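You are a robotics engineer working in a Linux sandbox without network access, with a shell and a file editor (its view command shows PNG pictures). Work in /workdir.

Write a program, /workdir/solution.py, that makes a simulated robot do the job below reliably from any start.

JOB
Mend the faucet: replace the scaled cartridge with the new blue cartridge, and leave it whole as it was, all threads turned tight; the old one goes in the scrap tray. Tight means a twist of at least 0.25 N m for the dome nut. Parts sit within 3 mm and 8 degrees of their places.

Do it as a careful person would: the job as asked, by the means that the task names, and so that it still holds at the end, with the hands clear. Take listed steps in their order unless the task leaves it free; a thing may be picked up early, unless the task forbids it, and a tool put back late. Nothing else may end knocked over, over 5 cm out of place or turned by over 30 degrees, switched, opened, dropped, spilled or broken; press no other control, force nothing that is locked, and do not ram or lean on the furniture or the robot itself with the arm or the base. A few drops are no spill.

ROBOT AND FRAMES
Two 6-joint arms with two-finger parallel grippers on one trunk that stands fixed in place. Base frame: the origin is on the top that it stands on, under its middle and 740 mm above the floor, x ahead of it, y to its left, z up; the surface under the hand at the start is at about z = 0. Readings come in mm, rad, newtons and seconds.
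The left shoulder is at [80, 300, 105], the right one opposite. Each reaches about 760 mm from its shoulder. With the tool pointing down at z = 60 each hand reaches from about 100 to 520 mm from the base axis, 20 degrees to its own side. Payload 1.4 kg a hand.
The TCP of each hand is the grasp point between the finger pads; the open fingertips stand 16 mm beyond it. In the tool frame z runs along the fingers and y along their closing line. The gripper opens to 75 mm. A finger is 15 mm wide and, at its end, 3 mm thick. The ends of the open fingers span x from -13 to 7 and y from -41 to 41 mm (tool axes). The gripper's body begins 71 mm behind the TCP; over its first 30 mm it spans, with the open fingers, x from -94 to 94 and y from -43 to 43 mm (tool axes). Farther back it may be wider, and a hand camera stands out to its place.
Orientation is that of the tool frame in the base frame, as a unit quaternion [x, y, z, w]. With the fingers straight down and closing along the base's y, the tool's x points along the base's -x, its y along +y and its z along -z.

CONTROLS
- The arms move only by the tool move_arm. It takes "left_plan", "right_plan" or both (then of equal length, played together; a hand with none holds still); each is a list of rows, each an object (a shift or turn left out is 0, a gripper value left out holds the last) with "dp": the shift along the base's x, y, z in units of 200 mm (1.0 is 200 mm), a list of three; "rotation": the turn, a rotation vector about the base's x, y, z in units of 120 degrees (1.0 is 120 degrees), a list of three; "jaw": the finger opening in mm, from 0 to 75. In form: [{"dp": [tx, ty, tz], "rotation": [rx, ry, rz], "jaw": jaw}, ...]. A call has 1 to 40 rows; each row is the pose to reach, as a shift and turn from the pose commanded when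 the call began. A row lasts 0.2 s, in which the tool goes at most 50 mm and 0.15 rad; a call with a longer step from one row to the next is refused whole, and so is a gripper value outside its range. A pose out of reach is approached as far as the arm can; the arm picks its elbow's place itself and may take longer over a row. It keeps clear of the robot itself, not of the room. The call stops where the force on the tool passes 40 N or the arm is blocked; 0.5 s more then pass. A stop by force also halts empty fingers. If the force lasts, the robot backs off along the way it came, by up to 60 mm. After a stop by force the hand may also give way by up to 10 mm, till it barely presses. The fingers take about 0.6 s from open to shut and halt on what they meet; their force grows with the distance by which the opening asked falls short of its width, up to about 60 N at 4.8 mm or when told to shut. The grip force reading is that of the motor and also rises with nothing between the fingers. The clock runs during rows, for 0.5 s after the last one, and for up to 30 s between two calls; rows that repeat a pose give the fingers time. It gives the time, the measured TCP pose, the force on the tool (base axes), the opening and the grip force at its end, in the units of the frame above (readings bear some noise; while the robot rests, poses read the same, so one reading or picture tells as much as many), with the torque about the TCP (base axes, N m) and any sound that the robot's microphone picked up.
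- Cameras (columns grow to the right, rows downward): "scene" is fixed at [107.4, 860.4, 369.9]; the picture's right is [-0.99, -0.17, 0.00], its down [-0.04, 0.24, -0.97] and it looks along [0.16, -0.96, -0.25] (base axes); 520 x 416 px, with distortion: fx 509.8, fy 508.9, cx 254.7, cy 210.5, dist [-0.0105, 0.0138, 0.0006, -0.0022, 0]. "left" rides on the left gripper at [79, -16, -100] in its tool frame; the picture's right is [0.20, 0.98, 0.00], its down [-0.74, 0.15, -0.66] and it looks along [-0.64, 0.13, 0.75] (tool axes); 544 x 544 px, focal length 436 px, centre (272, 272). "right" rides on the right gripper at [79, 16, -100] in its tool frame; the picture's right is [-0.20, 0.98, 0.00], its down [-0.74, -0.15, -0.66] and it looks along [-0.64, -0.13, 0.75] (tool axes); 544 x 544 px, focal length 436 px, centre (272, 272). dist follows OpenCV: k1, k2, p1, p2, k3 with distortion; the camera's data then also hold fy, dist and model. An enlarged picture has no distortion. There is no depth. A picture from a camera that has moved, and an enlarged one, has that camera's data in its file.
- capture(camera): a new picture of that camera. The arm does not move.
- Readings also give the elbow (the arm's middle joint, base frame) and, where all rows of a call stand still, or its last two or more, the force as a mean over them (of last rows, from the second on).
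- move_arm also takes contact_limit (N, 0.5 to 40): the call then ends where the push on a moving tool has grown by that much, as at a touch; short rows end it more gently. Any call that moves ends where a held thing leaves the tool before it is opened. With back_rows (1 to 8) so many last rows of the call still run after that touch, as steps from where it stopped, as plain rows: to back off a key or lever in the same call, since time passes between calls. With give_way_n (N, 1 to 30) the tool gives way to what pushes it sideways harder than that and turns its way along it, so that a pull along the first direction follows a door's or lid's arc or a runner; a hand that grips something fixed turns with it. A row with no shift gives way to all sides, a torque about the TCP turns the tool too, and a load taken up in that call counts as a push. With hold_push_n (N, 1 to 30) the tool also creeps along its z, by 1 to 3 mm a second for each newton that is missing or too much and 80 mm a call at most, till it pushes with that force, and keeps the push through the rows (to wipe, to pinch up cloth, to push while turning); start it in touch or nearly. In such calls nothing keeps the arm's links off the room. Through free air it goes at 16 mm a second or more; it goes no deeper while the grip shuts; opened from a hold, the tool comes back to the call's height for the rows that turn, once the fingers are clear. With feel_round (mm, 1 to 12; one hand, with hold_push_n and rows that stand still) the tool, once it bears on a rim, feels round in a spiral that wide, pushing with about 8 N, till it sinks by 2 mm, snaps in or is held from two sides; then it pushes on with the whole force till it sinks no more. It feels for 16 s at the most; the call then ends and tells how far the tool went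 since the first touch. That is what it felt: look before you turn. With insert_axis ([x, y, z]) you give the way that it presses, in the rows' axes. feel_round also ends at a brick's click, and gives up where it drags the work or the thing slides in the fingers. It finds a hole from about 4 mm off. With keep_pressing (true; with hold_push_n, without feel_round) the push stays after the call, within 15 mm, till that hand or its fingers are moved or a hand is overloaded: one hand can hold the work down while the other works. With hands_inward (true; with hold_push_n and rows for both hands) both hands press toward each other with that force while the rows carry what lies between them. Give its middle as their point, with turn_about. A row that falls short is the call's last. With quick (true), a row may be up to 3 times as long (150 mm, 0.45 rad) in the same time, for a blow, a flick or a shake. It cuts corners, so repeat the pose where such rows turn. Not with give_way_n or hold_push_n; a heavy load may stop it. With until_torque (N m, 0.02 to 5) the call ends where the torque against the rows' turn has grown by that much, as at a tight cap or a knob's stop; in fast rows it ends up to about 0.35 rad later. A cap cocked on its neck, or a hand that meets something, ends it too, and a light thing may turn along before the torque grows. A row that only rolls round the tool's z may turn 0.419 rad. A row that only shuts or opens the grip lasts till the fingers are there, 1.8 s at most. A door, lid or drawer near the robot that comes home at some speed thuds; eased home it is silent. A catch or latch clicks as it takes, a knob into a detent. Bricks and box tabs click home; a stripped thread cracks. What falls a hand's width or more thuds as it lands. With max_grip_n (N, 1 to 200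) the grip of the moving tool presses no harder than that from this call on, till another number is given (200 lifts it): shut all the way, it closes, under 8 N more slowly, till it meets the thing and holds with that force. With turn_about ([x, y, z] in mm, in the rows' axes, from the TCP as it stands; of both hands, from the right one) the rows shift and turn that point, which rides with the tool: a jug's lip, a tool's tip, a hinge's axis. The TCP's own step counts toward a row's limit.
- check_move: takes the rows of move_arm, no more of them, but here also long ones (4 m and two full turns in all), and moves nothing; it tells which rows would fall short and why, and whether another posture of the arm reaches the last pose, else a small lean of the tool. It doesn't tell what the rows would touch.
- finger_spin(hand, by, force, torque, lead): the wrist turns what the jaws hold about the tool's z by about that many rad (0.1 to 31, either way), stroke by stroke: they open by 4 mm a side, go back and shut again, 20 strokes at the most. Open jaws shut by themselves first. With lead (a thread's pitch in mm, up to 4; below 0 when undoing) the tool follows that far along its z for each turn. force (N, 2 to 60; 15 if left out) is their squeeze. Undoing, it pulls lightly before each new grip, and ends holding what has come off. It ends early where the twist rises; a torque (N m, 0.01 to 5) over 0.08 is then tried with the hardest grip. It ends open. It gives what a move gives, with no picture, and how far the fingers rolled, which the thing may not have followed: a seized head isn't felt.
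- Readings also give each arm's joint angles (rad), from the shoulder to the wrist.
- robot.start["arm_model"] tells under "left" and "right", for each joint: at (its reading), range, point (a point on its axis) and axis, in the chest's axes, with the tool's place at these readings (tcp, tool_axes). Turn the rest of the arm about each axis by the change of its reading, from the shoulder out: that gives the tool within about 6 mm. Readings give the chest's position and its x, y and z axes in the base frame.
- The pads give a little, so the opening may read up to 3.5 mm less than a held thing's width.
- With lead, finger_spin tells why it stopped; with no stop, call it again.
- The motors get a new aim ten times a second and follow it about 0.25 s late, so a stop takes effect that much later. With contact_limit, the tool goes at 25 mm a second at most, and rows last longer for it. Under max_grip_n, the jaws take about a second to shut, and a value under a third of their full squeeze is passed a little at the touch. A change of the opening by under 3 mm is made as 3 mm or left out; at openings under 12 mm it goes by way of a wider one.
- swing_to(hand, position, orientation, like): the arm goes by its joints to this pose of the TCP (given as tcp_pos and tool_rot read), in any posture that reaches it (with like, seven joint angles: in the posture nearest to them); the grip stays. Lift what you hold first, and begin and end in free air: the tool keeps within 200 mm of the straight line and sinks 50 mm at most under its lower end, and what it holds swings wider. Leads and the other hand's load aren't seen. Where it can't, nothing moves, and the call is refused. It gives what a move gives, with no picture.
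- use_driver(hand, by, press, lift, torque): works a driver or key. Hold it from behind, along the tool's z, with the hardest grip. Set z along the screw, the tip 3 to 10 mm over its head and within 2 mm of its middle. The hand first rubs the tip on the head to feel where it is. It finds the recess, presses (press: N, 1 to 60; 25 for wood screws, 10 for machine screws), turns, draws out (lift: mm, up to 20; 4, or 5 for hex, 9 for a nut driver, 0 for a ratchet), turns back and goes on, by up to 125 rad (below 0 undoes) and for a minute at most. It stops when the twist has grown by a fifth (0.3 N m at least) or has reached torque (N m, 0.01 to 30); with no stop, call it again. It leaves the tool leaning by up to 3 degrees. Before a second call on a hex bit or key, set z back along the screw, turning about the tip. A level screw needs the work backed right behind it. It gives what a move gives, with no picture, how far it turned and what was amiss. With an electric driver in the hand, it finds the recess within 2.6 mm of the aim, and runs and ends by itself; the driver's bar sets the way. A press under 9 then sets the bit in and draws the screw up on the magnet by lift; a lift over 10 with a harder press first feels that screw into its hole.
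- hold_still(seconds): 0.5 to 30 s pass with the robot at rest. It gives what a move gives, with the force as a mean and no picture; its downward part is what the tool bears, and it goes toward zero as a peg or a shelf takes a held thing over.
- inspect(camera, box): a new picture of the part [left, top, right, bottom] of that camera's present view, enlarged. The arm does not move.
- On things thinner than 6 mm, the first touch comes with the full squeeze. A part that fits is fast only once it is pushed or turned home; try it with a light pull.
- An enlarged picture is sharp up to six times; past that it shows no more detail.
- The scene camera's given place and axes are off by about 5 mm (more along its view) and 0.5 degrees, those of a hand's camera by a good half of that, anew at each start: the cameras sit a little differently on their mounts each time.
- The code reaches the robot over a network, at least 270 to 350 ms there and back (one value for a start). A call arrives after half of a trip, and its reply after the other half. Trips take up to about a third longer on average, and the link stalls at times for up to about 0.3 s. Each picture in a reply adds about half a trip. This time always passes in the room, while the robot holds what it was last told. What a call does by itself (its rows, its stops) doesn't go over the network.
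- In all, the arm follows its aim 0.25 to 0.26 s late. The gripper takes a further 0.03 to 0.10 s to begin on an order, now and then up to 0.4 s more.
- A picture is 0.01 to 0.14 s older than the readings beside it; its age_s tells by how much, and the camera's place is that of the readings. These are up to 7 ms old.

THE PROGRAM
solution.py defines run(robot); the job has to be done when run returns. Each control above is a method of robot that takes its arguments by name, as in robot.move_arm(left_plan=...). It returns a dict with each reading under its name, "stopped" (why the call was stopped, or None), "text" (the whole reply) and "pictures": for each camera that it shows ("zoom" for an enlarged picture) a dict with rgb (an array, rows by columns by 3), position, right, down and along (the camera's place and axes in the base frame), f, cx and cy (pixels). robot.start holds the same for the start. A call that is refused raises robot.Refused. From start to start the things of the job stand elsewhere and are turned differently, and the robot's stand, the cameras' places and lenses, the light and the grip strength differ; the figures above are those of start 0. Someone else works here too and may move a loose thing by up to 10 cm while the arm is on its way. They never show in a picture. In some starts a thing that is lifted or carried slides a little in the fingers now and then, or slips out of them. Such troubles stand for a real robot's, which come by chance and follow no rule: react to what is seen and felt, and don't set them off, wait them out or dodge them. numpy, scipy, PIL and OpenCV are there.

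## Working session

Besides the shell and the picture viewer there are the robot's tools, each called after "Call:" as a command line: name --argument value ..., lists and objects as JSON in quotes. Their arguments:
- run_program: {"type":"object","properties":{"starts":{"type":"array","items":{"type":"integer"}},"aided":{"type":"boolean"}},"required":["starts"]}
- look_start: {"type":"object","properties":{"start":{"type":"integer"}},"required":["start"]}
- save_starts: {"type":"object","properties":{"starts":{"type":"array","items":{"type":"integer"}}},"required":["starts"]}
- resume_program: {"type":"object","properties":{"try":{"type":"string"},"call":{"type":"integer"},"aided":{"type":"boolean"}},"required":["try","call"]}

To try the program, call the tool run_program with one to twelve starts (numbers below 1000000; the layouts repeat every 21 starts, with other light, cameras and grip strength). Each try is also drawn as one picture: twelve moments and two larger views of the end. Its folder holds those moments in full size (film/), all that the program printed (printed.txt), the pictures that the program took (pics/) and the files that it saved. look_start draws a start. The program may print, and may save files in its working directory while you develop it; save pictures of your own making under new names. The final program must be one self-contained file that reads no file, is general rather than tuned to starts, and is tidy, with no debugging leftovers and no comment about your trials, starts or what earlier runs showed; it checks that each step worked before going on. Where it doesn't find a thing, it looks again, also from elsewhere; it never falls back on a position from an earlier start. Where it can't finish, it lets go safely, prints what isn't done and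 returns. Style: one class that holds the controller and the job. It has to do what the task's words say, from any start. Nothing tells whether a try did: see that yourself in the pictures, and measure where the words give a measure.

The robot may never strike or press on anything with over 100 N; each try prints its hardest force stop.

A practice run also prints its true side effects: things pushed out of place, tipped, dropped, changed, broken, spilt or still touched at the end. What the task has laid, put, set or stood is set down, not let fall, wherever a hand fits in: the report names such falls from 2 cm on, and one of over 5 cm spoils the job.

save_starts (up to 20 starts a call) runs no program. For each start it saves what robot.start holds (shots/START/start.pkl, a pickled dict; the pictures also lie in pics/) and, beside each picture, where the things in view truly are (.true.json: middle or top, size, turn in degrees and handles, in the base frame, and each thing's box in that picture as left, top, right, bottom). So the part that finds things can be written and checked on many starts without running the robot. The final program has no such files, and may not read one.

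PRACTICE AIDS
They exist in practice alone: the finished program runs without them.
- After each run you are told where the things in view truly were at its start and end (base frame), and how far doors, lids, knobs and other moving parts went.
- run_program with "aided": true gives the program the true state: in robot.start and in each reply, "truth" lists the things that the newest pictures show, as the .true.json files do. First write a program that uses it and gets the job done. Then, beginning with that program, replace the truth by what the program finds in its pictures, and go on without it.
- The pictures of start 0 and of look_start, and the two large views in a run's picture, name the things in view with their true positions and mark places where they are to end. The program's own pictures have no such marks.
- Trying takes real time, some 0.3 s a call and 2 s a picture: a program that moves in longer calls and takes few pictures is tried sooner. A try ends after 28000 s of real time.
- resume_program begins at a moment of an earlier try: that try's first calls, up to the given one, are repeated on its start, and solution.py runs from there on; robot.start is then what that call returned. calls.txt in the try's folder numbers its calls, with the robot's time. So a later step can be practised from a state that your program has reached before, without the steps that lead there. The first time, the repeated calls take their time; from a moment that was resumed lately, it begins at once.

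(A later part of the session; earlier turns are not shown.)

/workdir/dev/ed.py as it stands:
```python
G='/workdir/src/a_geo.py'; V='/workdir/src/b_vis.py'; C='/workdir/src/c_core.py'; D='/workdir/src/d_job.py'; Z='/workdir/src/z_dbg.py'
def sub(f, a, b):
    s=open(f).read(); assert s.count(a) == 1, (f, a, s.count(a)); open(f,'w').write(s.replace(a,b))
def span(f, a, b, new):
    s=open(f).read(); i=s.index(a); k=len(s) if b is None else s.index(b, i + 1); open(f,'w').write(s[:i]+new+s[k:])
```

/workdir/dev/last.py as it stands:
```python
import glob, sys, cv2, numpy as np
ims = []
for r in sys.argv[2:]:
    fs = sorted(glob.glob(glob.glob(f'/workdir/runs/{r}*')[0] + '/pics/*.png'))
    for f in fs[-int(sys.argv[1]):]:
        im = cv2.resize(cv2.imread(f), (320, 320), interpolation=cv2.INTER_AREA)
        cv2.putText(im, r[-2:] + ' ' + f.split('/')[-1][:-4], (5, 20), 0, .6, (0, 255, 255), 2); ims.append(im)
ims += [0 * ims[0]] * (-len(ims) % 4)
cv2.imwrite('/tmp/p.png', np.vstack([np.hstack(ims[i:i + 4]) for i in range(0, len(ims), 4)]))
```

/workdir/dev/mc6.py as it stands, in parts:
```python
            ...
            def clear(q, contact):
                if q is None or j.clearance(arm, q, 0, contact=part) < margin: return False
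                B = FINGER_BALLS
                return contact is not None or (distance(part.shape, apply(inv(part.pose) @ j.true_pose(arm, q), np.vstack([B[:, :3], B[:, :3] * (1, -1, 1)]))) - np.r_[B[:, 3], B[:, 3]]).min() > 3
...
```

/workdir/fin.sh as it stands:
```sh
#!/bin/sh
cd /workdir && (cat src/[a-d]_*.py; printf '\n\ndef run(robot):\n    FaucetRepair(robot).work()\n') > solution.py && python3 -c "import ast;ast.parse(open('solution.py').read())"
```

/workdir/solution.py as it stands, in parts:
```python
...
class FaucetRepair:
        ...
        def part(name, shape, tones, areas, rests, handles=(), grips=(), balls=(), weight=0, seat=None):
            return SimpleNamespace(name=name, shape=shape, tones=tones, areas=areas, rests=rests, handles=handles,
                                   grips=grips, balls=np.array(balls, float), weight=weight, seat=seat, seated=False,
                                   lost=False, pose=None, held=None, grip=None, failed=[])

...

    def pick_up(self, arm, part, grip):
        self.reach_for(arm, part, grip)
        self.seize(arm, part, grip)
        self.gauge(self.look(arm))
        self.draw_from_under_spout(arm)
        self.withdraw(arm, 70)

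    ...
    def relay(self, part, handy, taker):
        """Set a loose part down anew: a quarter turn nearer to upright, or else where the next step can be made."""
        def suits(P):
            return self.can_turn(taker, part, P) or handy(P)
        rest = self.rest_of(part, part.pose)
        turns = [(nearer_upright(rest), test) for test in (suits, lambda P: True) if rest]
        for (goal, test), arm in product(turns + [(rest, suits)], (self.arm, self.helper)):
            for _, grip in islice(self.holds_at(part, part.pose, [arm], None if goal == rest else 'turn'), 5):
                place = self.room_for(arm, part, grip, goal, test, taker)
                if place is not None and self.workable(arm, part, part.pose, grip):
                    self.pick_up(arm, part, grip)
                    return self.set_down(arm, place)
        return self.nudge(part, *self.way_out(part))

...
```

Call:
run_program --starts '[131,132,133,134,135,136,137,138,139,140,141,142]'

```text
start 131: the program ran to its end; ended at 772 s after 307 calls; force stops 0; side effects: none; picture: runs/066_start131/film.png
truly, at the start (base frame, mm): blue cartridge middle [33.0, 81.0, 33.0], turned -88.0 degrees; dome nut middle [215.0, 0.0, 108.0], turned -90.0 degrees; lever handle middle [182.0, 0.0, 138.0], turned -90.0 degrees; scrap tray middle [257.0, -174.0, 15.0], turned -88.0 degrees; leaflet middle [501.0, 25.0, 133.0], turned -81.0 degrees; pen pot middle [610.0, -550.0, 49.0], turned -90.0 degrees; tool box middle [600.0, 490.0, 62.0], turned -90.0 degrees
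truly, at the end (base frame, mm): dome nut middle [215.0, 0.0, 108.0], turned -98.0 degrees; lever handle middle [182.0, 0.0, 138.0], turned -90.0 degrees; scaled cartridge middle [259.0, -172.0, 37.0], turned 174.0 degrees; scrap top [257.0, -174.0, 4.0], turned -88.0 degrees; scrap tray middle [257.0, -174.0, 15.0], turned -88.0 degrees
truly, parts that move: tool box lid turns from 0 (shut) to 105 (open) degrees: -0 at the start, -0 to -0 on the way, -0 at the end
Setback: the lever is not where it was.
The faucet is mended.

start 132: the program ran to its end; ended at 788 s after 315 calls; force stops 0; side effects: none; picture: runs/066_start132/film.png
truly, at the start (base frame, mm): blue cartridge middle [138.0, 148.0, 33.0], turned -92.0 degrees; dome nut middle [215.0, 0.0, 108.0], turned -90.0 degrees; lever handle middle [182.0, 0.0, 138.0], turned -90.0 degrees; scrap top [243.0, -319.0, 4.0], turned -53.0 degrees; scrap tray middle [243.0, -319.0, 15.0], turned -53.0 degrees; leaflet middle [523.0, -50.0, 133.0], turned -81.0 degrees; tool box lid middle [599.0, 490.0, 167.0], turned to -0.0 degrees (shut 0.0, open 105.0); tool box middle [600.0, 490.0, 62.0], turned -90.0 degrees; pen pot middle [610.0, -550.0, 49.0], turned -90.0 degrees
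truly, at the end (base frame, mm): dome nut middle [215.0, 0.0, 108.0], turned -92.0 degrees; lever handle middle [182.0, 0.0, 138.0], turned -90.0 degrees; scaled cartridge middle [242.0, -322.0, 37.0], turned -163.0 degrees; scrap top [243.0, -319.0, 4.0], turned -53.0 degrees; scrap tray middle [243.0, -319.0, 15.0], turned -53.0 degrees
truly, parts that move: tool box lid turns from 0 (shut) to 105 (open) degrees: -0 at the start, -0 to -0 on the way, -0 at the end
The faucet is mended.

start 133: the program ran to its end; ended at 874 s after 326 calls; force stops 0; side effects: none; picture: runs/066_start133/film.png
truly, at the start (base frame, mm): blue cartridge middle [254.0, 213.0, 33.0], turned -22.0 degrees; dome nut middle [265.0, 50.0, 108.0], turned -90.0 degrees; lever handle middle [232.0, 50.0, 138.0], turned -90.0 degrees; scrap top [313.0, -243.0, 4.0], turned -52.0 degrees; scrap tray middle [313.0, -243.0, 15.0], turned -52.0 degrees; leaflet middle [573.0, -36.0, 133.0], turned -71.0 degrees; pen pot middle [660.0, -500.0, 49.0], turned -90.0 degrees; tool box lid middle [649.0, 540.0, 167.0], turned to -0.0 degrees (shut 0.0, open 105.0); tool box middle [650.0, 540.0, 62.0], turned -90.0 degrees
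truly, at the end (base frame, mm): dome nut middle [265.0, 50.0, 108.0], turned 82.0 degrees; lever handle middle [232.0, 50.0, 138.0], turned -90.0 degrees; scaled cartridge middle [309.0, -243.0, 37.0], turned -153.0 degrees; scrap top [313.0, -243.0, 4.0], turned -52.0 degrees; scrap tray middle [313.0, -243.0, 15.0], turned -52.0 degrees
truly, parts that move: tool box lid turns from 0 (shut) to 105 (open) degrees: -0 at the start, -0 to -0 on the way, -0 at the end
Setback: the dome nut slipped out of the fingers.
Setback: the dome nut slipped out of the fingers.
The faucet is mended.

start 134: the program ran to its end; ended at 796 s after 308 calls; force stops 0; side effects: none; picture: runs/066_start134/film.png
truly, at the start (base frame, mm): blue cartridge middle [287.0, 241.0, 33.0], turned -37.0 degrees; dome nut middle [315.0, 100.0, 108.0], turned -90.0 degrees; lever handle middle [282.0, 100.0, 138.0], turned -90.0 degrees; scrap tray middle [233.0, -204.0, 15.0], turned -123.0 degrees; leaflet middle [604.0, -13.0, 133.0], turned -95.0 degrees; pen pot middle [710.0, -450.0, 49.0], turned -90.0 degrees; tool box lid middle [699.0, 590.0, 167.0], turned to -0.0 degrees (shut 0.0, open 105.0); tool box middle [700.0, 590.0, 62.0], turned -90.0 degrees
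truly, at the end (base frame, mm): dome nut middle [315.0, 100.0, 108.0], turned 80.0 degrees; lever handle middle [282.0, 100.0, 138.0], turned -90.0 degrees; scaled cartridge middle [234.0, -205.0, 37.0], turned -161.0 degrees; scrap tray middle [233.0, -204.0, 15.0], turned -123.0 degrees
truly, parts that move: tool box lid turns from 0 (shut) to 105 (open) degrees: -0 at the start, -0 to -0 on the way, -0 at the end
Setback: the new cartridge is not where it was.
The faucet is mended.

start 135: the program ran to its end; ended at 759 s after 303 calls; force stops 0; side effects: none; picture: runs/066_start135/film.png
truly, at the start (base frame, mm): blue cartridge middle [-2.0, 88.0, 33.0], turned -154.0 degrees; lever handle middle [182.0, -50.0, 138.0], turned -90.0 degrees; scrap top [217.0, -230.0, 4.0], turned -70.0 degrees; scrap tray middle [217.0, -230.0, 15.0], turned -70.0 degrees; leaflet middle [466.0, -174.0, 133.0], turned -89.0 degrees; tool box lid middle [599.0, 440.0, 167.0], turned to -0.0 degrees (shut 0.0, open 105.0); tool box middle [600.0, 440.0, 62.0], turned -90.0 degrees; pen pot middle [610.0, -600.0, 49.0], turned -90.0 degrees
truly, at the end (base frame, mm): dome nut middle [215.0, -50.0, 108.0], turned -146.0 degrees; lever handle middle [182.0, -50.0, 138.0], turned -90.0 degrees; scaled cartridge middle [214.0, -232.0, 37.0], turned -96.0 degrees; scrap top [217.0, -230.0, 4.0], turned -70.0 degrees; scrap tray middle [217.0, -230.0, 15.0], turned -70.0 degrees
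truly, parts that move: tool box lid turns from 0 (shut) to 105 (open) degrees: -0 at the start, -0 to -0 on the way, -0 at the end
The faucet is mended.

start 136: the program ran to its end; ended at 779 s after 306 calls; force stops 0; side effects: none; picture: runs/066_start136/film.png
truly, at the start (base frame, mm): blue cartridge middle [190.0, 56.0, 33.0], turned 179.0 degrees; dome nut middle [315.0, 100.0, 108.0], turned -90.0 degrees; lever handle middle [282.0, 100.0, 138.0], turned -90.0 degrees; scrap tray middle [316.0, -235.0, 15.0], turned -73.0 degrees; leaflet middle [600.0, 18.0, 133.0], turned -78.0 degrees; pen pot middle [710.0, -450.0, 49.0], turned -90.0 degrees; tool box lid middle [699.0, 590.0, 167.0], turned to -0.0 degrees (shut 0.0, open 105.0); tool box middle [700.0, 590.0, 62.0], turned -90.0 degrees
truly, at the end (base frame, mm): dome nut middle [315.0, 100.0, 108.0], turned -102.0 degrees; lever handle middle [282.0, 100.0, 138.0], turned -90.0 degrees; scaled cartridge middle [315.0, -233.0, 37.0], turned -154.0 degrees; scrap tray middle [316.0, -235.0, 15.0], turned -73.0 degrees
truly, parts that move: tool box lid turns from 0 (shut) to 105 (open) degrees: -0 at the start, -0 to -0 on the way, -0 at the end
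Setback: the dome nut is not where it was.
The faucet is mended.

start 137: the program ran to its end; ended at 769 s after 315 calls; force stops 0; side effects: none; picture: runs/066_start137/film.png
truly, at the start (base frame, mm): blue cartridge middle [282.0, -17.0, 33.0], turned 15.0 degrees; dome nut middle [215.0, 50.0, 108.0], turned -90.0 degrees; lever handle middle [182.0, 50.0, 138.0], turned -90.0 degrees; scrap tray middle [211.0, -151.0, 15.0], turned -57.0 degrees; leaflet middle [480.0, 1.0, 133.0], turned -104.0 degrees; tool box lid middle [600.0, 541.0, 167.0], turned to -0.0 degrees (shut 0.0, open 105.0); tool box middle [601.0, 541.0, 62.0], turned -90.0 degrees
truly, at the end (base frame, mm): dome nut middle [215.0, 50.0, 108.0], turned -95.0 degrees; lever handle middle [182.0, 50.0, 138.0], turned -90.0 degrees; scaled cartridge middle [210.0, -147.0, 37.0], turned -163.0 degrees; scrap top [211.0, -151.0, 4.0], turned -57.0 degrees; scrap tray middle [211.0, -151.0, 15.0], turned -57.0 degrees; tool box lid middle [600.0, 541.0, 167.0], turned to -0.0 degrees (shut 0.0, open 105.0)
truly, parts that move: tool box lid turns from 0 (shut) to 105 (open) degrees: -0 at the start, -0 to -0 on the way, -0 at the end
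Setback: the dome nut slipped out of the fingers.
Setback: the lever is not where it was.
The faucet is mended.

start 138: the program ran to its end; ended at 761 s after 297 calls; force stops 0; side effects: none; picture: runs/066_start138/film.png
truly, at the start (base frame, mm): blue cartridge middle [298.0, 259.0, 33.0], turned -63.0 degrees; dome nut middle [315.0, 100.0, 108.0], turned -90.0 degrees; lever handle middle [282.0, 100.0, 138.0], turned -90.0 degrees; scrap tray middle [199.0, -228.0, 15.0], turned -63.0 degrees; leaflet middle [587.0, 13.0, 133.0], turned -105.0 degrees; pen pot middle [710.0, -450.0, 49.0], turned -90.0 degrees; tool box lid middle [699.0, 590.0, 167.0], turned to -0.0 degrees (shut 0.0, open 105.0); tool box middle [700.0, 590.0, 62.0], turned -90.0 degrees
truly, at the end (base frame, mm): dome nut middle [315.0, 100.0, 108.0], turned -101.0 degrees; lever handle middle [282.0, 100.0, 138.0], turned -90.0 degrees; scrap tray middle [199.0, -228.0, 15.0], turned -63.0 degrees
truly, parts that move: tool box lid turns from 0 (shut) to 105 (open) degrees: -0 at the start, -0 to -0 on the way, -0 at the end
The faucet is mended.

start 139: the program ran to its end; ended at 744 s after 298 calls; force stops 0; side effects: none; picture: runs/066_start139/film.png
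truly, at the start (base frame, mm): blue cartridge middle [274.0, 331.0, 33.0], turned 149.0 degrees; dome nut middle [265.0, 150.0, 108.0], turned -90.0 degrees; lever handle middle [232.0, 150.0, 138.0], turned -90.0 degrees; leaflet middle [492.0, 73.0, 133.0], turned -97.0 degrees; pen pot middle [660.0, -400.0, 49.0], turned -90.0 degrees; scrap tray middle [179.0, -115.0, 15.0], turned -79.0 degrees; tool box lid middle [649.0, 640.0, 167.0], turned to -0.0 degrees (shut 0.0, open 105.0); tool box middle [650.0, 640.0, 62.0], turned -90.0 degrees
truly, at the end (base frame, mm): dome nut middle [265.0, 150.0, 108.0], turned -98.0 degrees; lever handle middle [232.0, 150.0, 138.0], turned -90.0 degrees; scaled cartridge middle [178.0, -112.0, 37.0], turned -164.0 degrees; scrap top [179.0, -115.0, 4.0], turned -79.0 degrees
truly, parts that move: tool box lid turns from 0 (shut) to 105 (open) degrees: -0 at the start, -0 to -0 on the way, -0 at the end
The faucet is mended.

start 140: the program ran to its end; ended at 734 s after 281 calls; force stops 0; side effects: none; picture: runs/066_start140/film.png
truly, at the start (base frame, mm): blue cartridge middle [272.0, 202.0, 33.0], turned -168.0 degrees; dome nut middle [315.0, 100.0, 108.0], turned -90.0 degrees; lever handle middle [282.0, 100.0, 138.0], turned -90.0 degrees; scrap top [187.0, -179.0, 4.0], turned -70.0 degrees; scrap tray middle [187.0, -179.0, 15.0], turned -70.0 degrees; leaflet middle [634.0, 138.0, 133.0], turned -108.0 degrees; pen pot middle [710.0, -450.0, 49.0], turned -90.0 degrees; tool box lid middle [699.0, 590.0, 167.0], turned to -0.0 degrees (shut 0.0, open 105.0); tool box middle [700.0, 590.0, 62.0], turned -90.0 degrees
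truly, at the end (base frame, mm): dome nut middle [315.0, 100.0, 108.0], turned -107.0 degrees; lever handle middle [282.0, 100.0, 138.0], turned -90.0 degrees; scaled cartridge middle [187.0, -179.0, 37.0], turned -165.0 degrees; scrap top [187.0, -179.0, 4.0], turned -70.0 degrees; scrap tray middle [187.0, -179.0, 15.0], turned -70.0 degrees
truly, parts that move: tool box lid turns from 0 (shut) to 105 (open) degrees: -0 at the start, -0 to -0 on the way, -0 at the end
The faucet is mended.

start 141: the program ran to its end; ended at 744 s after 305 calls; force stops 0; side effects: none; picture: runs/066_start141/film.png
truly, at the start (base frame, mm): blue cartridge middle [318.0, 233.0, 33.0], turned 138.0 degrees; dome nut middle [315.0, 100.0, 108.0], turned -90.0 degrees; lever handle middle [282.0, 100.0, 138.0], turned -90.0 degrees; scrap top [205.0, -168.0, 4.0], turned -72.0 degrees; scrap tray middle [205.0, -168.0, 15.0], turned -72.0 degrees; leaflet middle [592.0, 118.0, 133.0], turned -83.0 degrees; pen pot middle [710.0, -450.0, 49.0], turned -90.0 degrees; tool box lid middle [699.0, 590.0, 167.0], turned to -0.0 degrees (shut 0.0, open 105.0); tool box middle [700.0, 590.0, 62.0], turned -90.0 degrees
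truly, at the end (base frame, mm): dome nut middle [315.0, 100.0, 108.0], turned -105.0 degrees; lever handle middle [282.0, 100.0, 138.0], turned -90.0 degrees; scaled cartridge middle [205.0, -169.0, 37.0], turned -165.0 degrees; scrap top [205.0, -168.0, 4.0], turned -72.0 degrees; scrap tray middle [205.0, -168.0, 15.0], turned -72.0 degrees
truly, parts that move: tool box lid turns from 0 (shut) to 105 (open) degrees: -0 at the start, -0 to -0 on the way, -0 at the end
The faucet is mended.

start 142: the program ran to its end; ended at 742 s after 302 calls; force stops 0; side effects: none; picture: runs/066_start142/film.png
truly, at the start (base frame, mm): blue cartridge middle [200.0, 150.0, 33.0], turned 148.0 degrees; dome nut middle [315.0, 100.0, 108.0], turned -90.0 degrees; lever handle middle [282.0, 100.0, 138.0], turned -90.0 degrees; scrap top [289.0, -152.0, 4.0], turned -75.0 degrees; scrap tray middle [289.0, -152.0, 15.0], turned -75.0 degrees; leaflet middle [535.0, -11.0, 133.0], turned -110.0 degrees; pen pot middle [710.0, -450.0, 49.0], turned -90.0 degrees; tool box lid middle [699.0, 590.0, 167.0], turned to -0.0 degrees (shut 0.0, open 105.0); tool box middle [700.0, 590.0, 62.0], turned -90.0 degrees
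truly, at the end (base frame, mm): dome nut middle [315.0, 100.0, 108.0], turned -101.0 degrees; lever handle middle [282.0, 100.0, 138.0], turned -91.0 degrees; scaled cartridge middle [291.0, -148.0, 37.0], turned -135.0 degrees; scrap top [289.0, -152.0, 4.0], turned -75.0 degrees; scrap tray middle [289.0, -152.0, 15.0], turned -75.0 degrees
truly, parts that move: tool box lid turns from 0 (shut) to 105 (open) degrees: -0 at the start, -0 to -0 on the way, -0 at the end
The faucet is mended.
```

```bash
cd /workdir && python3 dev/last.py 4 066_start138 && awk 'length>120' solution.py && sed -n 1,267p src/b_vis.py | head -140
```

```text
            return part(name, shape, tones, areas, rests, handles, [fitting + grips[0]] + grips[1:], balls, weight, seat)

# ---------------------------------------------------------------- pictures

MOUNT = {'left': twist(np.array([78.8, -16.3, -100.1, -0.5991, -0.4883, 1.304])),
         'right': twist(np.array([78.8, 16.3, -100.1, -0.5152, -0.6332, 1.6901]))}
FINGER = np.array([[6.7, 25.4, -55.0], [6.3, 7.6, -11.5], [6.2, 2.7, 16.4], [4.5, 0.6, 17.2],
                   [-6.7, -0.4, 14.4], [-50.0, 2.2, -34.3]])
REACHES = (12, 8, 5, 3, 2.5, 2.5)
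SWAY = np.array([-16, -8, 0, 8, 16])
FINGER_EDGES = [(0.45, 0.92, 8), (0.15, 0.85, 7), (0.4, 0.6, 2), (0.35, 0.65, 3), (0.15, 0.9, 10)]


def make_view(picture):
    logs = np.log(picture['rgb'].astype(np.float32) + 4)
    tone = logs[..., 2] - logs[..., 0]
    table = tone[(tone > 0.2) & (tone < 0.75)]
    tone += 1.5 * np.minimum(logs[..., 1] - logs[..., 0] + 0.45, 0)
    return SimpleNamespace(rgb=picture['rgb'], f=picture['f'], centre=np.array([picture['cx'], picture['cy']]) - 0.5,
                           tone=cv2.GaussianBlur(tone - (np.median(table) if table.size else 0.4), (0, 0), 0.7),
                           backdrop=np.zeros_like(tone))


def project(view, X):
    return view.f * X[..., :2] / np.maximum(X[..., 2:], 1e-3) + view.centre


def rays(view, u):
    return np.c_[(u - view.centre) / view.f, np.ones(len(u))]


def on_plane(view, u, z):
    """Where the rays through these pixels meet the level z."""
    d = rays(view, np.atleast_2d(u)) @ view.camera[:3, :3].T
    return view.camera[:3, 3] + d * (z - view.camera[2, 3]) / np.minimum(d[:, 2:], -1e-3)


def lookup(view, image, u):
    """The image's values at these pixels, and which of them show the room rather than the hand."""
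    inside = (u > 3).all(-1) & (u < np.array(image.shape[1::-1]) - 4).all(-1)
    i = np.where(inside[..., None], u, 0).round().astype(int)
    return image[i[..., 1], i[..., 0]], inside & view.free[i[..., 1], i[..., 0]]


def past_fingers(view, mount, jaw):
    """Mask of the pixels that the gripper does not cover."""
    tip = np.vstack([FINGER[1:], [6.5, 0, -12]])
    root = np.vstack([FINGER[:2], [6.5, 0, -12], [-80, 2, -68], [7, 1, -72], [7, 27, -72]])
    hulls = [X * (1, side, 1) + (0, side * jaw / 2, 0) for side in (-1, 1) for X in (tip, root)]
    hulls.append([(x, y, z) for x in (-80, 9) for y in (-70, 70) for z in (-66, -100)])
    mask = np.zeros(view.tone.shape, np.uint8)
    for X in hulls:
        cv2.fillConvexPoly(mask, cv2.convexHull(project(view, apply(inv(mount), X)).round().astype(np.int32)), 1)
    return cv2.dilate(mask, np.ones((11, 11), np.uint8)) == 0


def render(view, scene, u):
    """Depth and tone at these pixels of a scene: a list of poses in the camera's frame with their solids."""
    d = rays(view, u)
    depth, tone = np.full(len(d), np.inf), lookup(view, view.backdrop, u)[0]
    for T, solids in scene:
        z, t = cast(solids, inv(T)[:3, 3], d @ T[:3, :3], view.camera[2, :3] @ T[:3, :3])
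        tone, depth = np.where(z < depth, t, tone), np.minimum(z, depth)
    return depth, tone


def across(view, T, X, ways):
    """Pixels of edge points and the unit normals of the edges there."""
    u = project(view, apply(T, X))
    t = project(view, apply(T, X + 0.1 * ways)) - u
    return u, t[:, ::-1] * (1, -1) / (np.linalg.norm(t, axis=1)[:, None] + 1e-9)


def visible_edges(view, solids, T, others):
    """Model points that should show as a step in tone, with the step's direction and size."""
    spacing = 2.5 if len(solids) >= len(BODY) else 1.5
    X, ways, rounded = outline(solids, inv(T)[:3, 3], view.camera[2, :3] @ T[:3, :3], spacing)
    u, normal = across(view, T, X, ways)
    z = apply(T, X)[:, 2]
    keep = (z > 20) & lookup(view, view.tone, u)[1]
    u, normal, z, rounded = u[keep], normal[keep], z[keep], rounded[keep]
    probes = np.vstack([u + k * normal for k in (-3, -0.7, 0, 0.7, 3)])
    depth, tone = (x.reshape(5, -1) for x in render(view, [(T, solids)] + others, probes))
    step = tone[3] - tone[1]
    keep = (depth[2] > z - 0.3) & (np.abs(step) > 0.2) & ((tone[4] - tone[0]) * step > 0.5 * step ** 2)
    return rounded[keep], normal[keep], step[keep]


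def find_steps(image, u, normal, step, reach):
    """The nearest clear step of the right sign along each normal, and whether there is one."""
    s = np.arange(-reach - 1.5, reach + 1.6, 0.5)
    P = (u[:, None, None] + s[:, None, None] * normal[:, None, None]
         + np.array([-1.2, 0, 1.2])[:, None] * (normal[:, ::-1] * (1, -1))[:, None, None])
    profile = map_coordinates(image, [P[..., 1], P[..., 0]], order=1, mode='nearest').mean(2)
    slope = (profile[:, 4:] - profile[:, :-4]) / step[:, None]
    mid, s = slope[:, 1:-1], s[3:-3]
    score = np.where((mid >= slope[:, :-2]) & (mid >= slope[:, 2:]), np.minimum(mid, 0.45), 0)
    i, k = np.arange(len(u)), (score * (1 - 0.5 * (s / reach) ** 2)).argmax(1)
    a, b, c = slope[i, k], slope[i, k + 1], slope[i, k + 2]
    offset = s[k] + np.clip(0.25 * (a - c) / np.minimum(a - 2 * b + c, -1e-9), -0.5, 0.5)
    return u + offset[:, None] * normal, score[i, k] > 0.16


def align(view, image, edges, T, spread, reaches, prior=None, about=np.eye(4)):
    """Refine the pose T of a model in the camera's frame so that its edges meet those of the image.

    edges(T) lists the model's edges; spread is how far the pose may lie from the prior, along and round
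    the axes of the frame about, which is given in the model.
    """
    prior = T if prior is None else prior
    R, p = about[:3, :3].T, about[:3, 3]
    A = np.block([[R, R @ np.cross(np.eye(3), p).T], [0 * R, R]]) / np.asarray(spread, float)[:, None]
    stiffness = A.T @ A
    for reach in reaches:
        X, normal, step = edges(T)
        if len(X) < 8:
            return SimpleNamespace(pose=T, count=0, share=0.0)
        seen, found = find_steps(image, project(view, apply(T, X)), normal, step, reach)
        for i in range(4):
            Y = apply(T, X)
            miss = ((seen - project(view, Y)) * normal).sum(1)
            G = np.c_[normal, -(normal * Y[:, :2]).sum(1) / Y[:, 2]] * (view.f / Y[:, 2:]) @ T[:3, :3]
            J = np.c_[G, np.cross(X, G)]
            weight = found / (1 + (miss / max(0.7, reach / 2 ** i)) ** 2) ** 2 / 1.5 ** 2
            H = J.T @ (weight[:, None] * J)
            T = T @ twist(np.linalg.solve(H + stiffness, J.T @ (weight * miss) - stiffness @ untwist(inv(prior) @ T)))
    good = found & (np.abs(miss) < 1.2)
    return SimpleNamespace(pose=T, information=H, count=int(good.sum()), share=good.mean())


def fit(view, solids, T, spread, others=(), reaches=REACHES, about=np.eye(4)):
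    """Fit a thing near the pose T in the room; others are things that may hide it or stand behind it."""
    seen = inv(view.camera)
    others = [(seen @ P, S) for P, S in others]
    result = align(view, view.tone, lambda P: visible_edges(view, solids, P, others), seen @ T, spread, reaches,
                   about=about)
    result.pose = view.camera @ result.pose
    return result


def window(view, solids, T, count):
```

View /tmp/p.png

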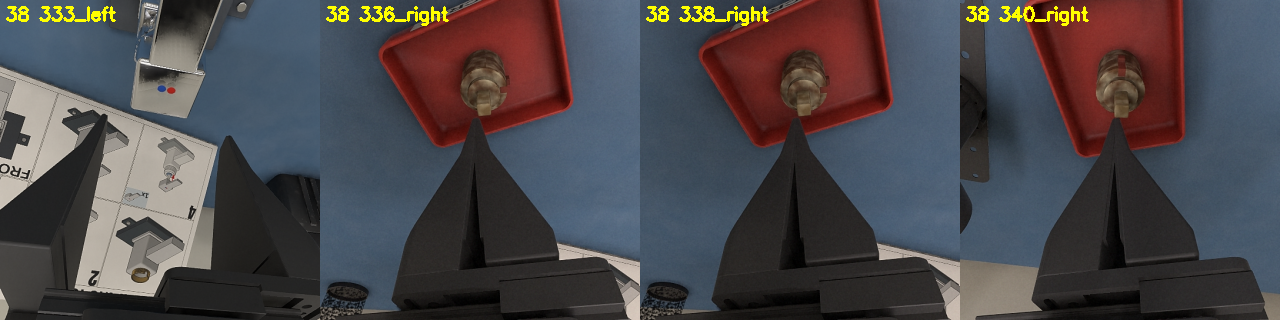

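```bash
cd /workdir && cat > dev/e.py <<'EOF'
from ed import *
sub(D, """            return part(name, shape, tones, areas, rests, handles, [fitting + grips[0]] + grips[1:], balls, weight, seat)
""", """            grips[0] = fitting + grips[0]
            return part(name, shape, tones, areas, rests, handles, grips, balls, weight, seat)
""")
sub(D, '''        """Set a loose part down anew: a quarter turn nearer to upright, or else where the next step can be made."""
''', '''        """Set a loose part down anew: a quarter turn nearer to upright, or else where the next step can be made.

        A part that no grip reaches is nudged into the open.
        """
''')
sub(D, '''    def pick_up(self, arm, part, grip):
''', '''    def pick_up(self, arm, part, grip):
        """Take a loose part and lift it clear."""
''')
EOF
(cd dev && python3 e.py) && ./fin.sh && awk 'length>120' solution.py | wc -l && diff dev/final_v3.py solution.py; cp solution.py dev/final_v4.py
```

```text
0
1041c1041,1042
<             return part(name, shape, tones, areas, rests, handles, [fitting + grips[0]] + grips[1:], balls, weight, seat)
---
>             grips[0] = fitting + grips[0]
>             return part(name, shape, tones, areas, rests, handles, grips, balls, weight, seat)
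1391a1393
>         """Take a loose part and lift it clear."""
1444c1446,1449
<         """Set a loose part down anew: a quarter turn nearer to upright, or else where the next step can be made."""
---
>         """Set a loose part down anew: a quarter turn nearer to upright, or else where the next step can be made.
> 
>         A part that no grip reaches is nudged into the open.
>         """
```

Call:
run_program --starts '[143,144,145,146,147,148,149,150,151,152,153,154]'

```text
start 143: the program ran to its end; ended at 907 s after 375 calls; force stops 0; side effects: none; picture: runs/067_start143/film.png
truly, at the start (base frame, mm): blue cartridge middle [222.0, 249.0, 33.0], turned 128.0 degrees; dome nut middle [315.0, 150.0, 108.0], turned -90.0 degrees; lever handle middle [282.0, 150.0, 138.0], turned -90.0 degrees; scrap tray middle [324.0, -155.0, 15.0], turned -55.0 degrees; leaflet middle [650.0, 169.0, 133.0], turned -88.0 degrees; pen pot middle [710.0, -400.0, 49.0], turned -90.0 degrees
truly, at the end (base frame, mm): dome nut middle [315.0, 150.0, 108.0], turned -97.0 degrees; lever handle middle [282.0, 150.0, 138.0], turned -90.0 degrees; scaled cartridge middle [326.0, -153.0, 37.0], turned -149.0 degrees; scrap top [324.0, -155.0, 4.0], turned -55.0 degrees
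truly, parts that move: tool box lid turns from 0 (shut) to 105 (open) degrees: -0 at the start, -0 to -0 on the way, -0 at the end
Setback: the dome nut slipped out of the fingers.
Setback: the dome nut slipped out of the fingers.
The faucet is mended.

start 144: the program ran to its end; ended at 705 s after 276 calls; force stops 0; side effects: none; picture: runs/067_start144/film.png
truly, at the start (base frame, mm): blue cartridge middle [311.0, 222.0, 33.0], turned -149.0 degrees; dome nut middle [315.0, 100.0, 108.0], turned -90.0 degrees; lever handle middle [282.0, 100.0, 138.0], turned -90.0 degrees; scrap top [194.0, -120.0, 4.0], turned -60.0 degrees; scrap tray middle [194.0, -120.0, 15.0], turned -60.0 degrees; leaflet middle [599.0, 50.0, 133.0], turned -94.0 degrees; pen pot middle [710.0, -450.0, 49.0], turned -90.0 degrees; tool box lid middle [699.0, 590.0, 167.0], turned to -0.0 degrees (shut 0.0, open 105.0); tool box middle [700.0, 590.0, 62.0], turned -90.0 degrees
truly, at the end (base frame, mm): dome nut middle [315.0, 100.0, 108.0], turned -100.0 degrees; lever handle middle [282.0, 100.0, 138.0], turned -90.0 degrees; scaled cartridge middle [191.0, -117.0, 37.0], turned -163.0 degrees; scrap top [194.0, -120.0, 4.0], turned -60.0 degrees; scrap tray middle [194.0, -120.0, 15.0], turned -60.0 degrees
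truly, parts that move: tool box lid turns from 0 (shut) to 105 (open) degrees: -0 at the start, -0 to -0 on the way, -0 at the end
The faucet is mended.

start 145: the program ran to its end; ended at 697 s after 270 calls; force stops 0; side effects: none; picture: runs/067_start145/film.png
truly, at the start (base frame, mm): blue cartridge middle [217.0, 182.0, 33.0], turned -9.0 degrees; dome nut middle [315.0, 100.0, 108.0], turned -90.0 degrees; lever handle middle [282.0, 100.0, 138.0], turned -90.0 degrees; leaflet middle [629.0, 114.0, 133.0], turned -97.0 degrees; scrap tray middle [175.0, -68.0, 15.0], turned -129.0 degrees; pen pot middle [710.0, -450.0, 49.0], turned -90.0 degrees; tool box middle [700.0, 590.0, 62.0], turned -90.0 degrees
truly, at the end (base frame, mm): dome nut middle [315.0, 100.0, 108.0], turned -107.0 degrees; lever handle middle [282.0, 100.0, 138.0], turned -90.0 degrees; scaled cartridge middle [175.0, -69.0, 37.0], turned -165.0 degrees; scrap top [175.0, -68.0, 4.0], turned -129.0 degrees
truly, parts that move: tool box lid turns from 0 (shut) to 105 (open) degrees: -0 at the start, -0 to -0 on the way, -0 at the end
The faucet is mended.

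start 146: the program ran to its end; ended at 760 s after 312 calls; force stops 0; side effects: none; picture: runs/067_start146/film.png
truly, at the start (base frame, mm): blue cartridge middle [206.0, 231.0, 33.0], turned 101.0 degrees; dome nut middle [315.0, 100.0, 108.0], turned -90.0 degrees; lever handle middle [282.0, 100.0, 138.0], turned -90.0 degrees; scrap tray middle [218.0, -158.0, 15.0], turned -70.0 degrees; leaflet middle [519.0, 39.0, 133.0], turned -93.0 degrees; pen pot middle [710.0, -450.0, 49.0], turned -90.0 degrees; tool box middle [700.0, 590.0, 62.0], turned -90.0 degrees
truly, at the end (base frame, mm): scaled cartridge middle [217.0, -157.0, 37.0], turned -162.0 degrees; scrap top [218.0, -158.0, 4.0], turned -70.0 degrees; scrap tray middle [218.0, -158.0, 15.0], turned -70.0 degrees
truly, parts that move: tool box lid turns from 0 (shut) to 105 (open) degrees: -0 at the start, -0 to -0 on the way, -0 at the end
The faucet is mended.

start 147: the program ran to its end; ended at 698 s after 274 calls; force stops 0; side effects: none; picture: runs/067_start147/film.png
truly, at the start (base frame, mm): blue cartridge middle [234.0, 294.0, 33.0], turned -89.0 degrees; dome nut middle [315.0, 100.0, 108.0], turned -90.0 degrees; lever handle middle [282.0, 100.0, 138.0], turned -90.0 degrees; scrap tray middle [338.0, -122.0, 15.0], turned -71.0 degrees; leaflet middle [594.0, 56.0, 133.0], turned -101.0 degrees; pen pot middle [710.0, -450.0, 49.0], turned -90.0 degrees; tool box lid middle [699.0, 590.0, 167.0], turned to -0.0 degrees (shut 0.0, open 105.0); tool box middle [700.0, 590.0, 62.0], turned -90.0 degrees
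truly, at the end (base frame, mm): scaled cartridge middle [337.0, -119.0, 37.0], turned -149.0 degrees; scrap top [338.0, -122.0, 4.0], turned -71.0 degrees
truly, parts that move: tool box lid turns from 0 (shut) to 105 (open) degrees: -0 at the start, -0 to -0 on the way, -0 at the end
The faucet is mended.

start 148: the program ran to its end; ended at 782 s after 301 calls; force stops 0; side effects: none; picture: runs/067_start148/film.png
truly, at the start (base frame, mm): blue cartridge middle [240.0, 328.0, 33.0], turned 4.0 degrees; dome nut middle [315.0, 150.0, 108.0], turned -90.0 degrees; lever handle middle [282.0, 150.0, 138.0], turned -90.0 degrees; scrap tray middle [297.0, -172.0, 15.0], turned -91.0 degrees; leaflet middle [527.0, 139.0, 133.0], turned -104.0 degrees; pen pot middle [710.0, -400.0, 49.0], turned -90.0 degrees
truly, at the end (base frame, mm): dome nut middle [315.0, 150.0, 108.0], turned -98.0 degrees; lever handle middle [282.0, 150.0, 138.0], turned -90.0 degrees; scaled cartridge middle [297.0, -176.0, 37.0], turned -155.0 degrees; scrap tray middle [297.0, -172.0, 15.0], turned -91.0 degrees
truly, parts that move: tool box lid turns from 0 (shut) to 105 (open) degrees: -0 at the start, -0 to -0 on the way, -0 at the end
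The faucet is mended.

start 149: the program ran to its end; ended at 814 s after 340 calls; force stops 0; side effects: none; picture: runs/067_start149/film.png
truly, at the start (base frame, mm): blue cartridge middle [254.0, 134.0, 33.0], turned 118.0 degrees; dome nut middle [265.0, -50.0, 108.0], turned -90.0 degrees; lever handle middle [232.0, -50.0, 138.0], turned -90.0 degrees; scrap top [345.0, -207.0, 4.0], turned -114.0 degrees; scrap tray middle [345.0, -207.0, 15.0], turned -114.0 degrees; leaflet middle [573.0, -73.0, 133.0], turned -94.0 degrees; tool box lid middle [649.0, 440.0, 167.0], turned to -0.0 degrees (shut 0.0, open 105.0); tool box middle [650.0, 440.0, 62.0], turned -90.0 degrees
truly, at the end (base frame, mm): blue cartridge middle [263.0, -50.0, 111.0], turned -91.0 degrees; lever handle middle [232.0, -50.0, 138.0], turned -91.0 degrees; scaled cartridge middle [342.0, -209.0, 37.0], turned -72.0 degrees; scrap top [345.0, -207.0, 4.0], turned -114.0 degrees; scrap tray middle [345.0, -207.0, 15.0], turned -114.0 degrees
truly, parts that move: tool box lid turns from 0 (shut) to 105 (open) degrees: -0 at the start, -0 to -0 on the way, -0 at the end
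Setback: the new cartridge is not where it was.
The faucet is mended.

start 150: the program ran to its end; ended at 1497 s after 540 calls; force stops 0; side effects: none; picture: runs/067_start150/film.png
truly, at the start (base frame, mm): blue cartridge middle [443.0, 210.0, 33.0], turned 93.0 degrees; dome nut middle [315.0, 100.0, 108.0], turned -90.0 degrees; lever handle middle [282.0, 100.0, 138.0], turned -90.0 degrees; scrap top [248.0, -200.0, 4.0], turned -76.0 degrees; scrap tray middle [248.0, -200.0, 15.0], turned -76.0 degrees; leaflet middle [600.0, -29.0, 133.0], turned -85.0 degrees; pen pot middle [710.0, -450.0, 49.0], turned -90.0 degrees; tool box lid middle [699.0, 590.0, 167.0], turned to -0.0 degrees (shut 0.0, open 105.0); tool box middle [700.0, 590.0, 62.0], turned -90.0 degrees
truly, at the end (base frame, mm): dome nut middle [315.0, 100.0, 108.0], turned -103.0 degrees; lever handle middle [282.0, 100.0, 138.0], turned -90.0 degrees; scaled cartridge middle [246.0, -201.0, 37.0], turned -158.0 degrees; scrap top [248.0, -201.0, 4.0], turned -76.0 degrees; scrap tray middle [248.0, -201.0, 15.0], turned -76.0 degrees
truly, parts that move: tool box lid turns from 0 (shut) to 105 (open) degrees: -0 at the start, -0 to -0 on the way, -0 at the end
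Setback: the lever slipped out of the fingers.
Setback: the lever slipped out of the fingers.
Setback: the dome nut is not where it was.
Setback: the lever does not get down to its place.
Setback: the lever slipped out of the fingers.
Setback: the lever slipped out of the fingers.
Setback: the lever slipped out of the fingers.
The faucet is mended.

start 151: the program ran to its end; ended at 685 s after 232 calls; force stops 0; side effects: none; picture: runs/067_start151/film.png
truly, at the start (base frame, mm): blue cartridge middle [130.0, 23.0, 33.0], turned 11.0 degrees; dome nut middle [315.0, -100.0, 108.0], turned -90.0 degrees; lever handle middle [282.0, -100.0, 138.0], turned -90.0 degrees; scrap tray middle [200.0, -418.0, 15.0], turned -110.0 degrees; leaflet middle [572.0, -84.0, 133.0], turned -80.0 degrees; tool box lid middle [699.0, 390.0, 167.0], turned to -0.0 degrees (shut 0.0, open 105.0); tool box middle [700.0, 390.0, 62.0], turned -90.0 degrees
truly, at the end (base frame, mm): blue cartridge middle [130.0, 23.0, 33.0], turned 11.0 degrees; dome nut middle [124.0, -87.0, 13.0], turned -121.0 degrees; lever handle middle [379.0, -311.0, 14.0], turned -91.0 degrees; scaled cartridge middle [312.0, -117.0, 125.0], turned -63.0 degrees; scrap tray middle [200.0, -418.0, 15.0], turned -110.0 degrees
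truly, parts that move: tool box lid turns from 0 (shut) to 105 (open) degrees: -0 at the start, -0 to -0 on the way, -0 at the end
Setback: the old cartridge slipped out of the fingers.
Setback: the old cartridge slipped out of the fingers.
Stopped, because the old cartridge is not to be found. Not done: put the old cartridge in the scrap tray; put the new cartridge in; screw the dome nut on tight; press the lever on; check the scrap tray.

start 152: the program ran to its end; ended at 1437 s after 538 calls; force stops 0; side effects: none; picture: runs/067_start152/film.png
truly, at the start (base frame, mm): blue cartridge middle [33.0, 81.0, 33.0], turned -88.0 degrees; dome nut middle [215.0, 0.0, 108.0], turned -90.0 degrees; lever handle middle [182.0, 0.0, 138.0], turned -90.0 degrees; scrap top [257.0, -174.0, 4.0], turned -88.0 degrees; scrap tray middle [257.0, -174.0, 15.0], turned -88.0 degrees; leaflet middle [501.0, 25.0, 133.0], turned -81.0 degrees; pen pot middle [610.0, -550.0, 49.0], turned -90.0 degrees; tool box lid middle [599.0, 490.0, 167.0], turned to -0.0 degrees (shut 0.0, open 105.0); tool box middle [600.0, 490.0, 62.0], turned -90.0 degrees
truly, at the end (base frame, mm): dome nut middle [215.0, 0.0, 108.0], turned -171.0 degrees; lever handle middle [182.0, 0.0, 138.0], turned -90.0 degrees; scaled cartridge middle [260.0, -167.0, 37.0], turned 171.0 degrees; scrap top [257.0, -174.0, 4.0], turned -88.0 degrees; scrap tray middle [257.0, -174.0, 15.0], turned -88.0 degrees; tool box lid middle [599.0, 490.0, 167.0], turned to -0.0 degrees (shut 0.0, open 105.0)
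truly, parts that move: tool box lid turns from 0 (shut) to 105 (open) degrees: -0 at the start, -0 to -0 on the way, -0 at the end
Setback: the dome nut slipped out of the fingers.
Setback: the dome nut slipped out of the fingers.
Setback: the lever slipped out of the fingers.
The faucet is mended.

start 153: the program ran to its end; ended at 740 s after 301 calls; force stops 0; side effects: none; picture: runs/067_start153/film.png
truly, at the start (base frame, mm): blue cartridge middle [138.0, 148.0, 33.0], turned -92.0 degrees; dome nut middle [215.0, 0.0, 108.0], turned -90.0 degrees; lever handle middle [182.0, 0.0, 138.0], turned -90.0 degrees; scrap top [243.0, -319.0, 4.0], turned -53.0 degrees; scrap tray middle [243.0, -319.0, 15.0], turned -53.0 degrees; leaflet middle [523.0, -50.0, 133.0], turned -81.0 degrees; tool box lid middle [599.0, 490.0, 167.0], turned to -0.0 degrees (shut 0.0, open 105.0); tool box middle [600.0, 490.0, 62.0], turned -90.0 degrees; pen pot middle [610.0, -550.0, 49.0], turned -90.0 degrees
truly, at the end (base frame, mm): dome nut middle [215.0, 0.0, 108.0], turned -95.0 degrees; lever handle middle [182.0, 0.0, 138.0], turned -90.0 degrees; scaled cartridge middle [243.0, -325.0, 37.0], turned -163.0 degrees; scrap top [243.0, -319.0, 4.0], turned -53.0 degrees; scrap tray middle [243.0, -319.0, 15.0], turned -53.0 degrees
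truly, parts that move: tool box lid turns from 0 (shut) to 105 (open) degrees: -0 at the start, -0 to -0 on the way, -0 at the end
The faucet is mended.

start 154: the program ran to its end; ended at 804 s after 312 calls; force stops 0; side effects: none; picture: runs/067_start154/film.png
truly, at the start (base frame, mm): blue cartridge middle [254.0, 213.0, 33.0], turned -22.0 degrees; dome nut middle [265.0, 50.0, 108.0], turned -90.0 degrees; lever handle middle [232.0, 50.0, 138.0], turned -90.0 degrees; scrap tray middle [313.0, -243.0, 15.0], turned -52.0 degrees; leaflet middle [573.0, -36.0, 133.0], turned -71.0 degrees; pen pot middle [660.0, -500.0, 49.0], turned -90.0 degrees; tool box middle [650.0, 540.0, 62.0], turned -90.0 degrees
truly, at the end (base frame, mm): dome nut middle [265.0, 50.0, 108.0], turned 63.0 degrees; lever handle middle [232.0, 50.0, 138.0], turned -90.0 degrees; scaled cartridge middle [310.0, -244.0, 37.0], turned -154.0 degrees; scrap tray middle [313.0, -243.0, 15.0], turned -52.0 degrees
truly, parts that move: tool box lid turns from 0 (shut) to 105 (open) degrees: -0 at the start, -0 to -0 on the way, -0 at the end
The faucet is mended.
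```

```bash
cd /workdir && ls runs/067_start151/pics/*.png | sed 's/.*\///' | tr '\n' ' ' | cut -c1-1500; python3 - <<'EOF'
import cv2, numpy as np, glob
ims = []
for s in (146, 147, 151):
    im = cv2.imread(f'/workdir/runs/067_start{s}/film.png'); ims.append(im[600:1000, 70:570])
cv2.imwrite('/tmp/q.png', np.hstack(ims))
EOF
cat dev/pics.py
```

```text
000_left.png 000_right.png 000_scene.png 008_left.png 010_right.png 015_right.png 018_right.png 020_right.png 023_right.png 025_right.png 028_right.png 030_right.png 033_right.png 036_right.png 038_right.png 041_right.png 043_right.png 046_right.png 048_right.png 055_right.png 066_right.png 070_right.png 074_right.png 077_right.png 116_right.png 128_right.png 130_right.png 133_right.png 145_right.png 147_right.png 151_right.png 153_right.png 156_right.png 158_right.png 160_right.png 163_right.png 165_right.png 168_right.png 172_right.png 175_right.png 177_right.png 179_right.png 181_right.png 184_right.png 186_right.png 188_right.png 190_right.png 193_right.png 196_left.png 199_left.png 201_left.png 203_left.png 205_left.png 207_left.png 209_left.png 212_left.png 214_left.png 216_left.png 218_left.png 220_left.png 224_left.png 226_left.png 228_left.png 233_right.png 235_right.png 237_right.png 239_right.png 241_right.png 244_right.png 246_right.png 248_right.png 250_right.png 252_right.png 255_left.png 258_left.png 260_left.png 262_left.png 264_left.png 266_left.png 269_left.png 271_left.png 273_left.png 275_left.png 
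"""pics.py RUN n1 n2 ... : contact sheet of logged views with the true place of a part ringed"""
from off import *
j, L = load(sys.argv[1]); ims = []
ns = [int(a) for a in sys.argv[2:]]
for r in L['views']:
    if (ns[0] <= r['n'] <= ns[1] if len(ns) == 2 else r['n'] in ns) and len(ims) < 12:
        im = np.ascontiguousarray(np.clip(cv2.imdecode(r['rgb'], 1)[..., ::-1] * 1.4, 0, 255).astype(np.uint8))
        cv2.putText(im, str(r['n']), (5, 30), 0, 1, (0, 255, 255), 2); ims.append(cv2.resize(im, (320, 320) if len(ns) == 2 or len(ns) > 3 else (420, 420), interpolation=cv2.INTER_AREA))
k = 4 if len(ims) > 3 else len(ims)
ims += [0 * ims[0]] * (-len(ims) % k)
cv2.imwrite('/tmp/p.png', np.vstack([np.hstack(ims[i:i + k]) for i in range(0, len(ims), k)]))
```

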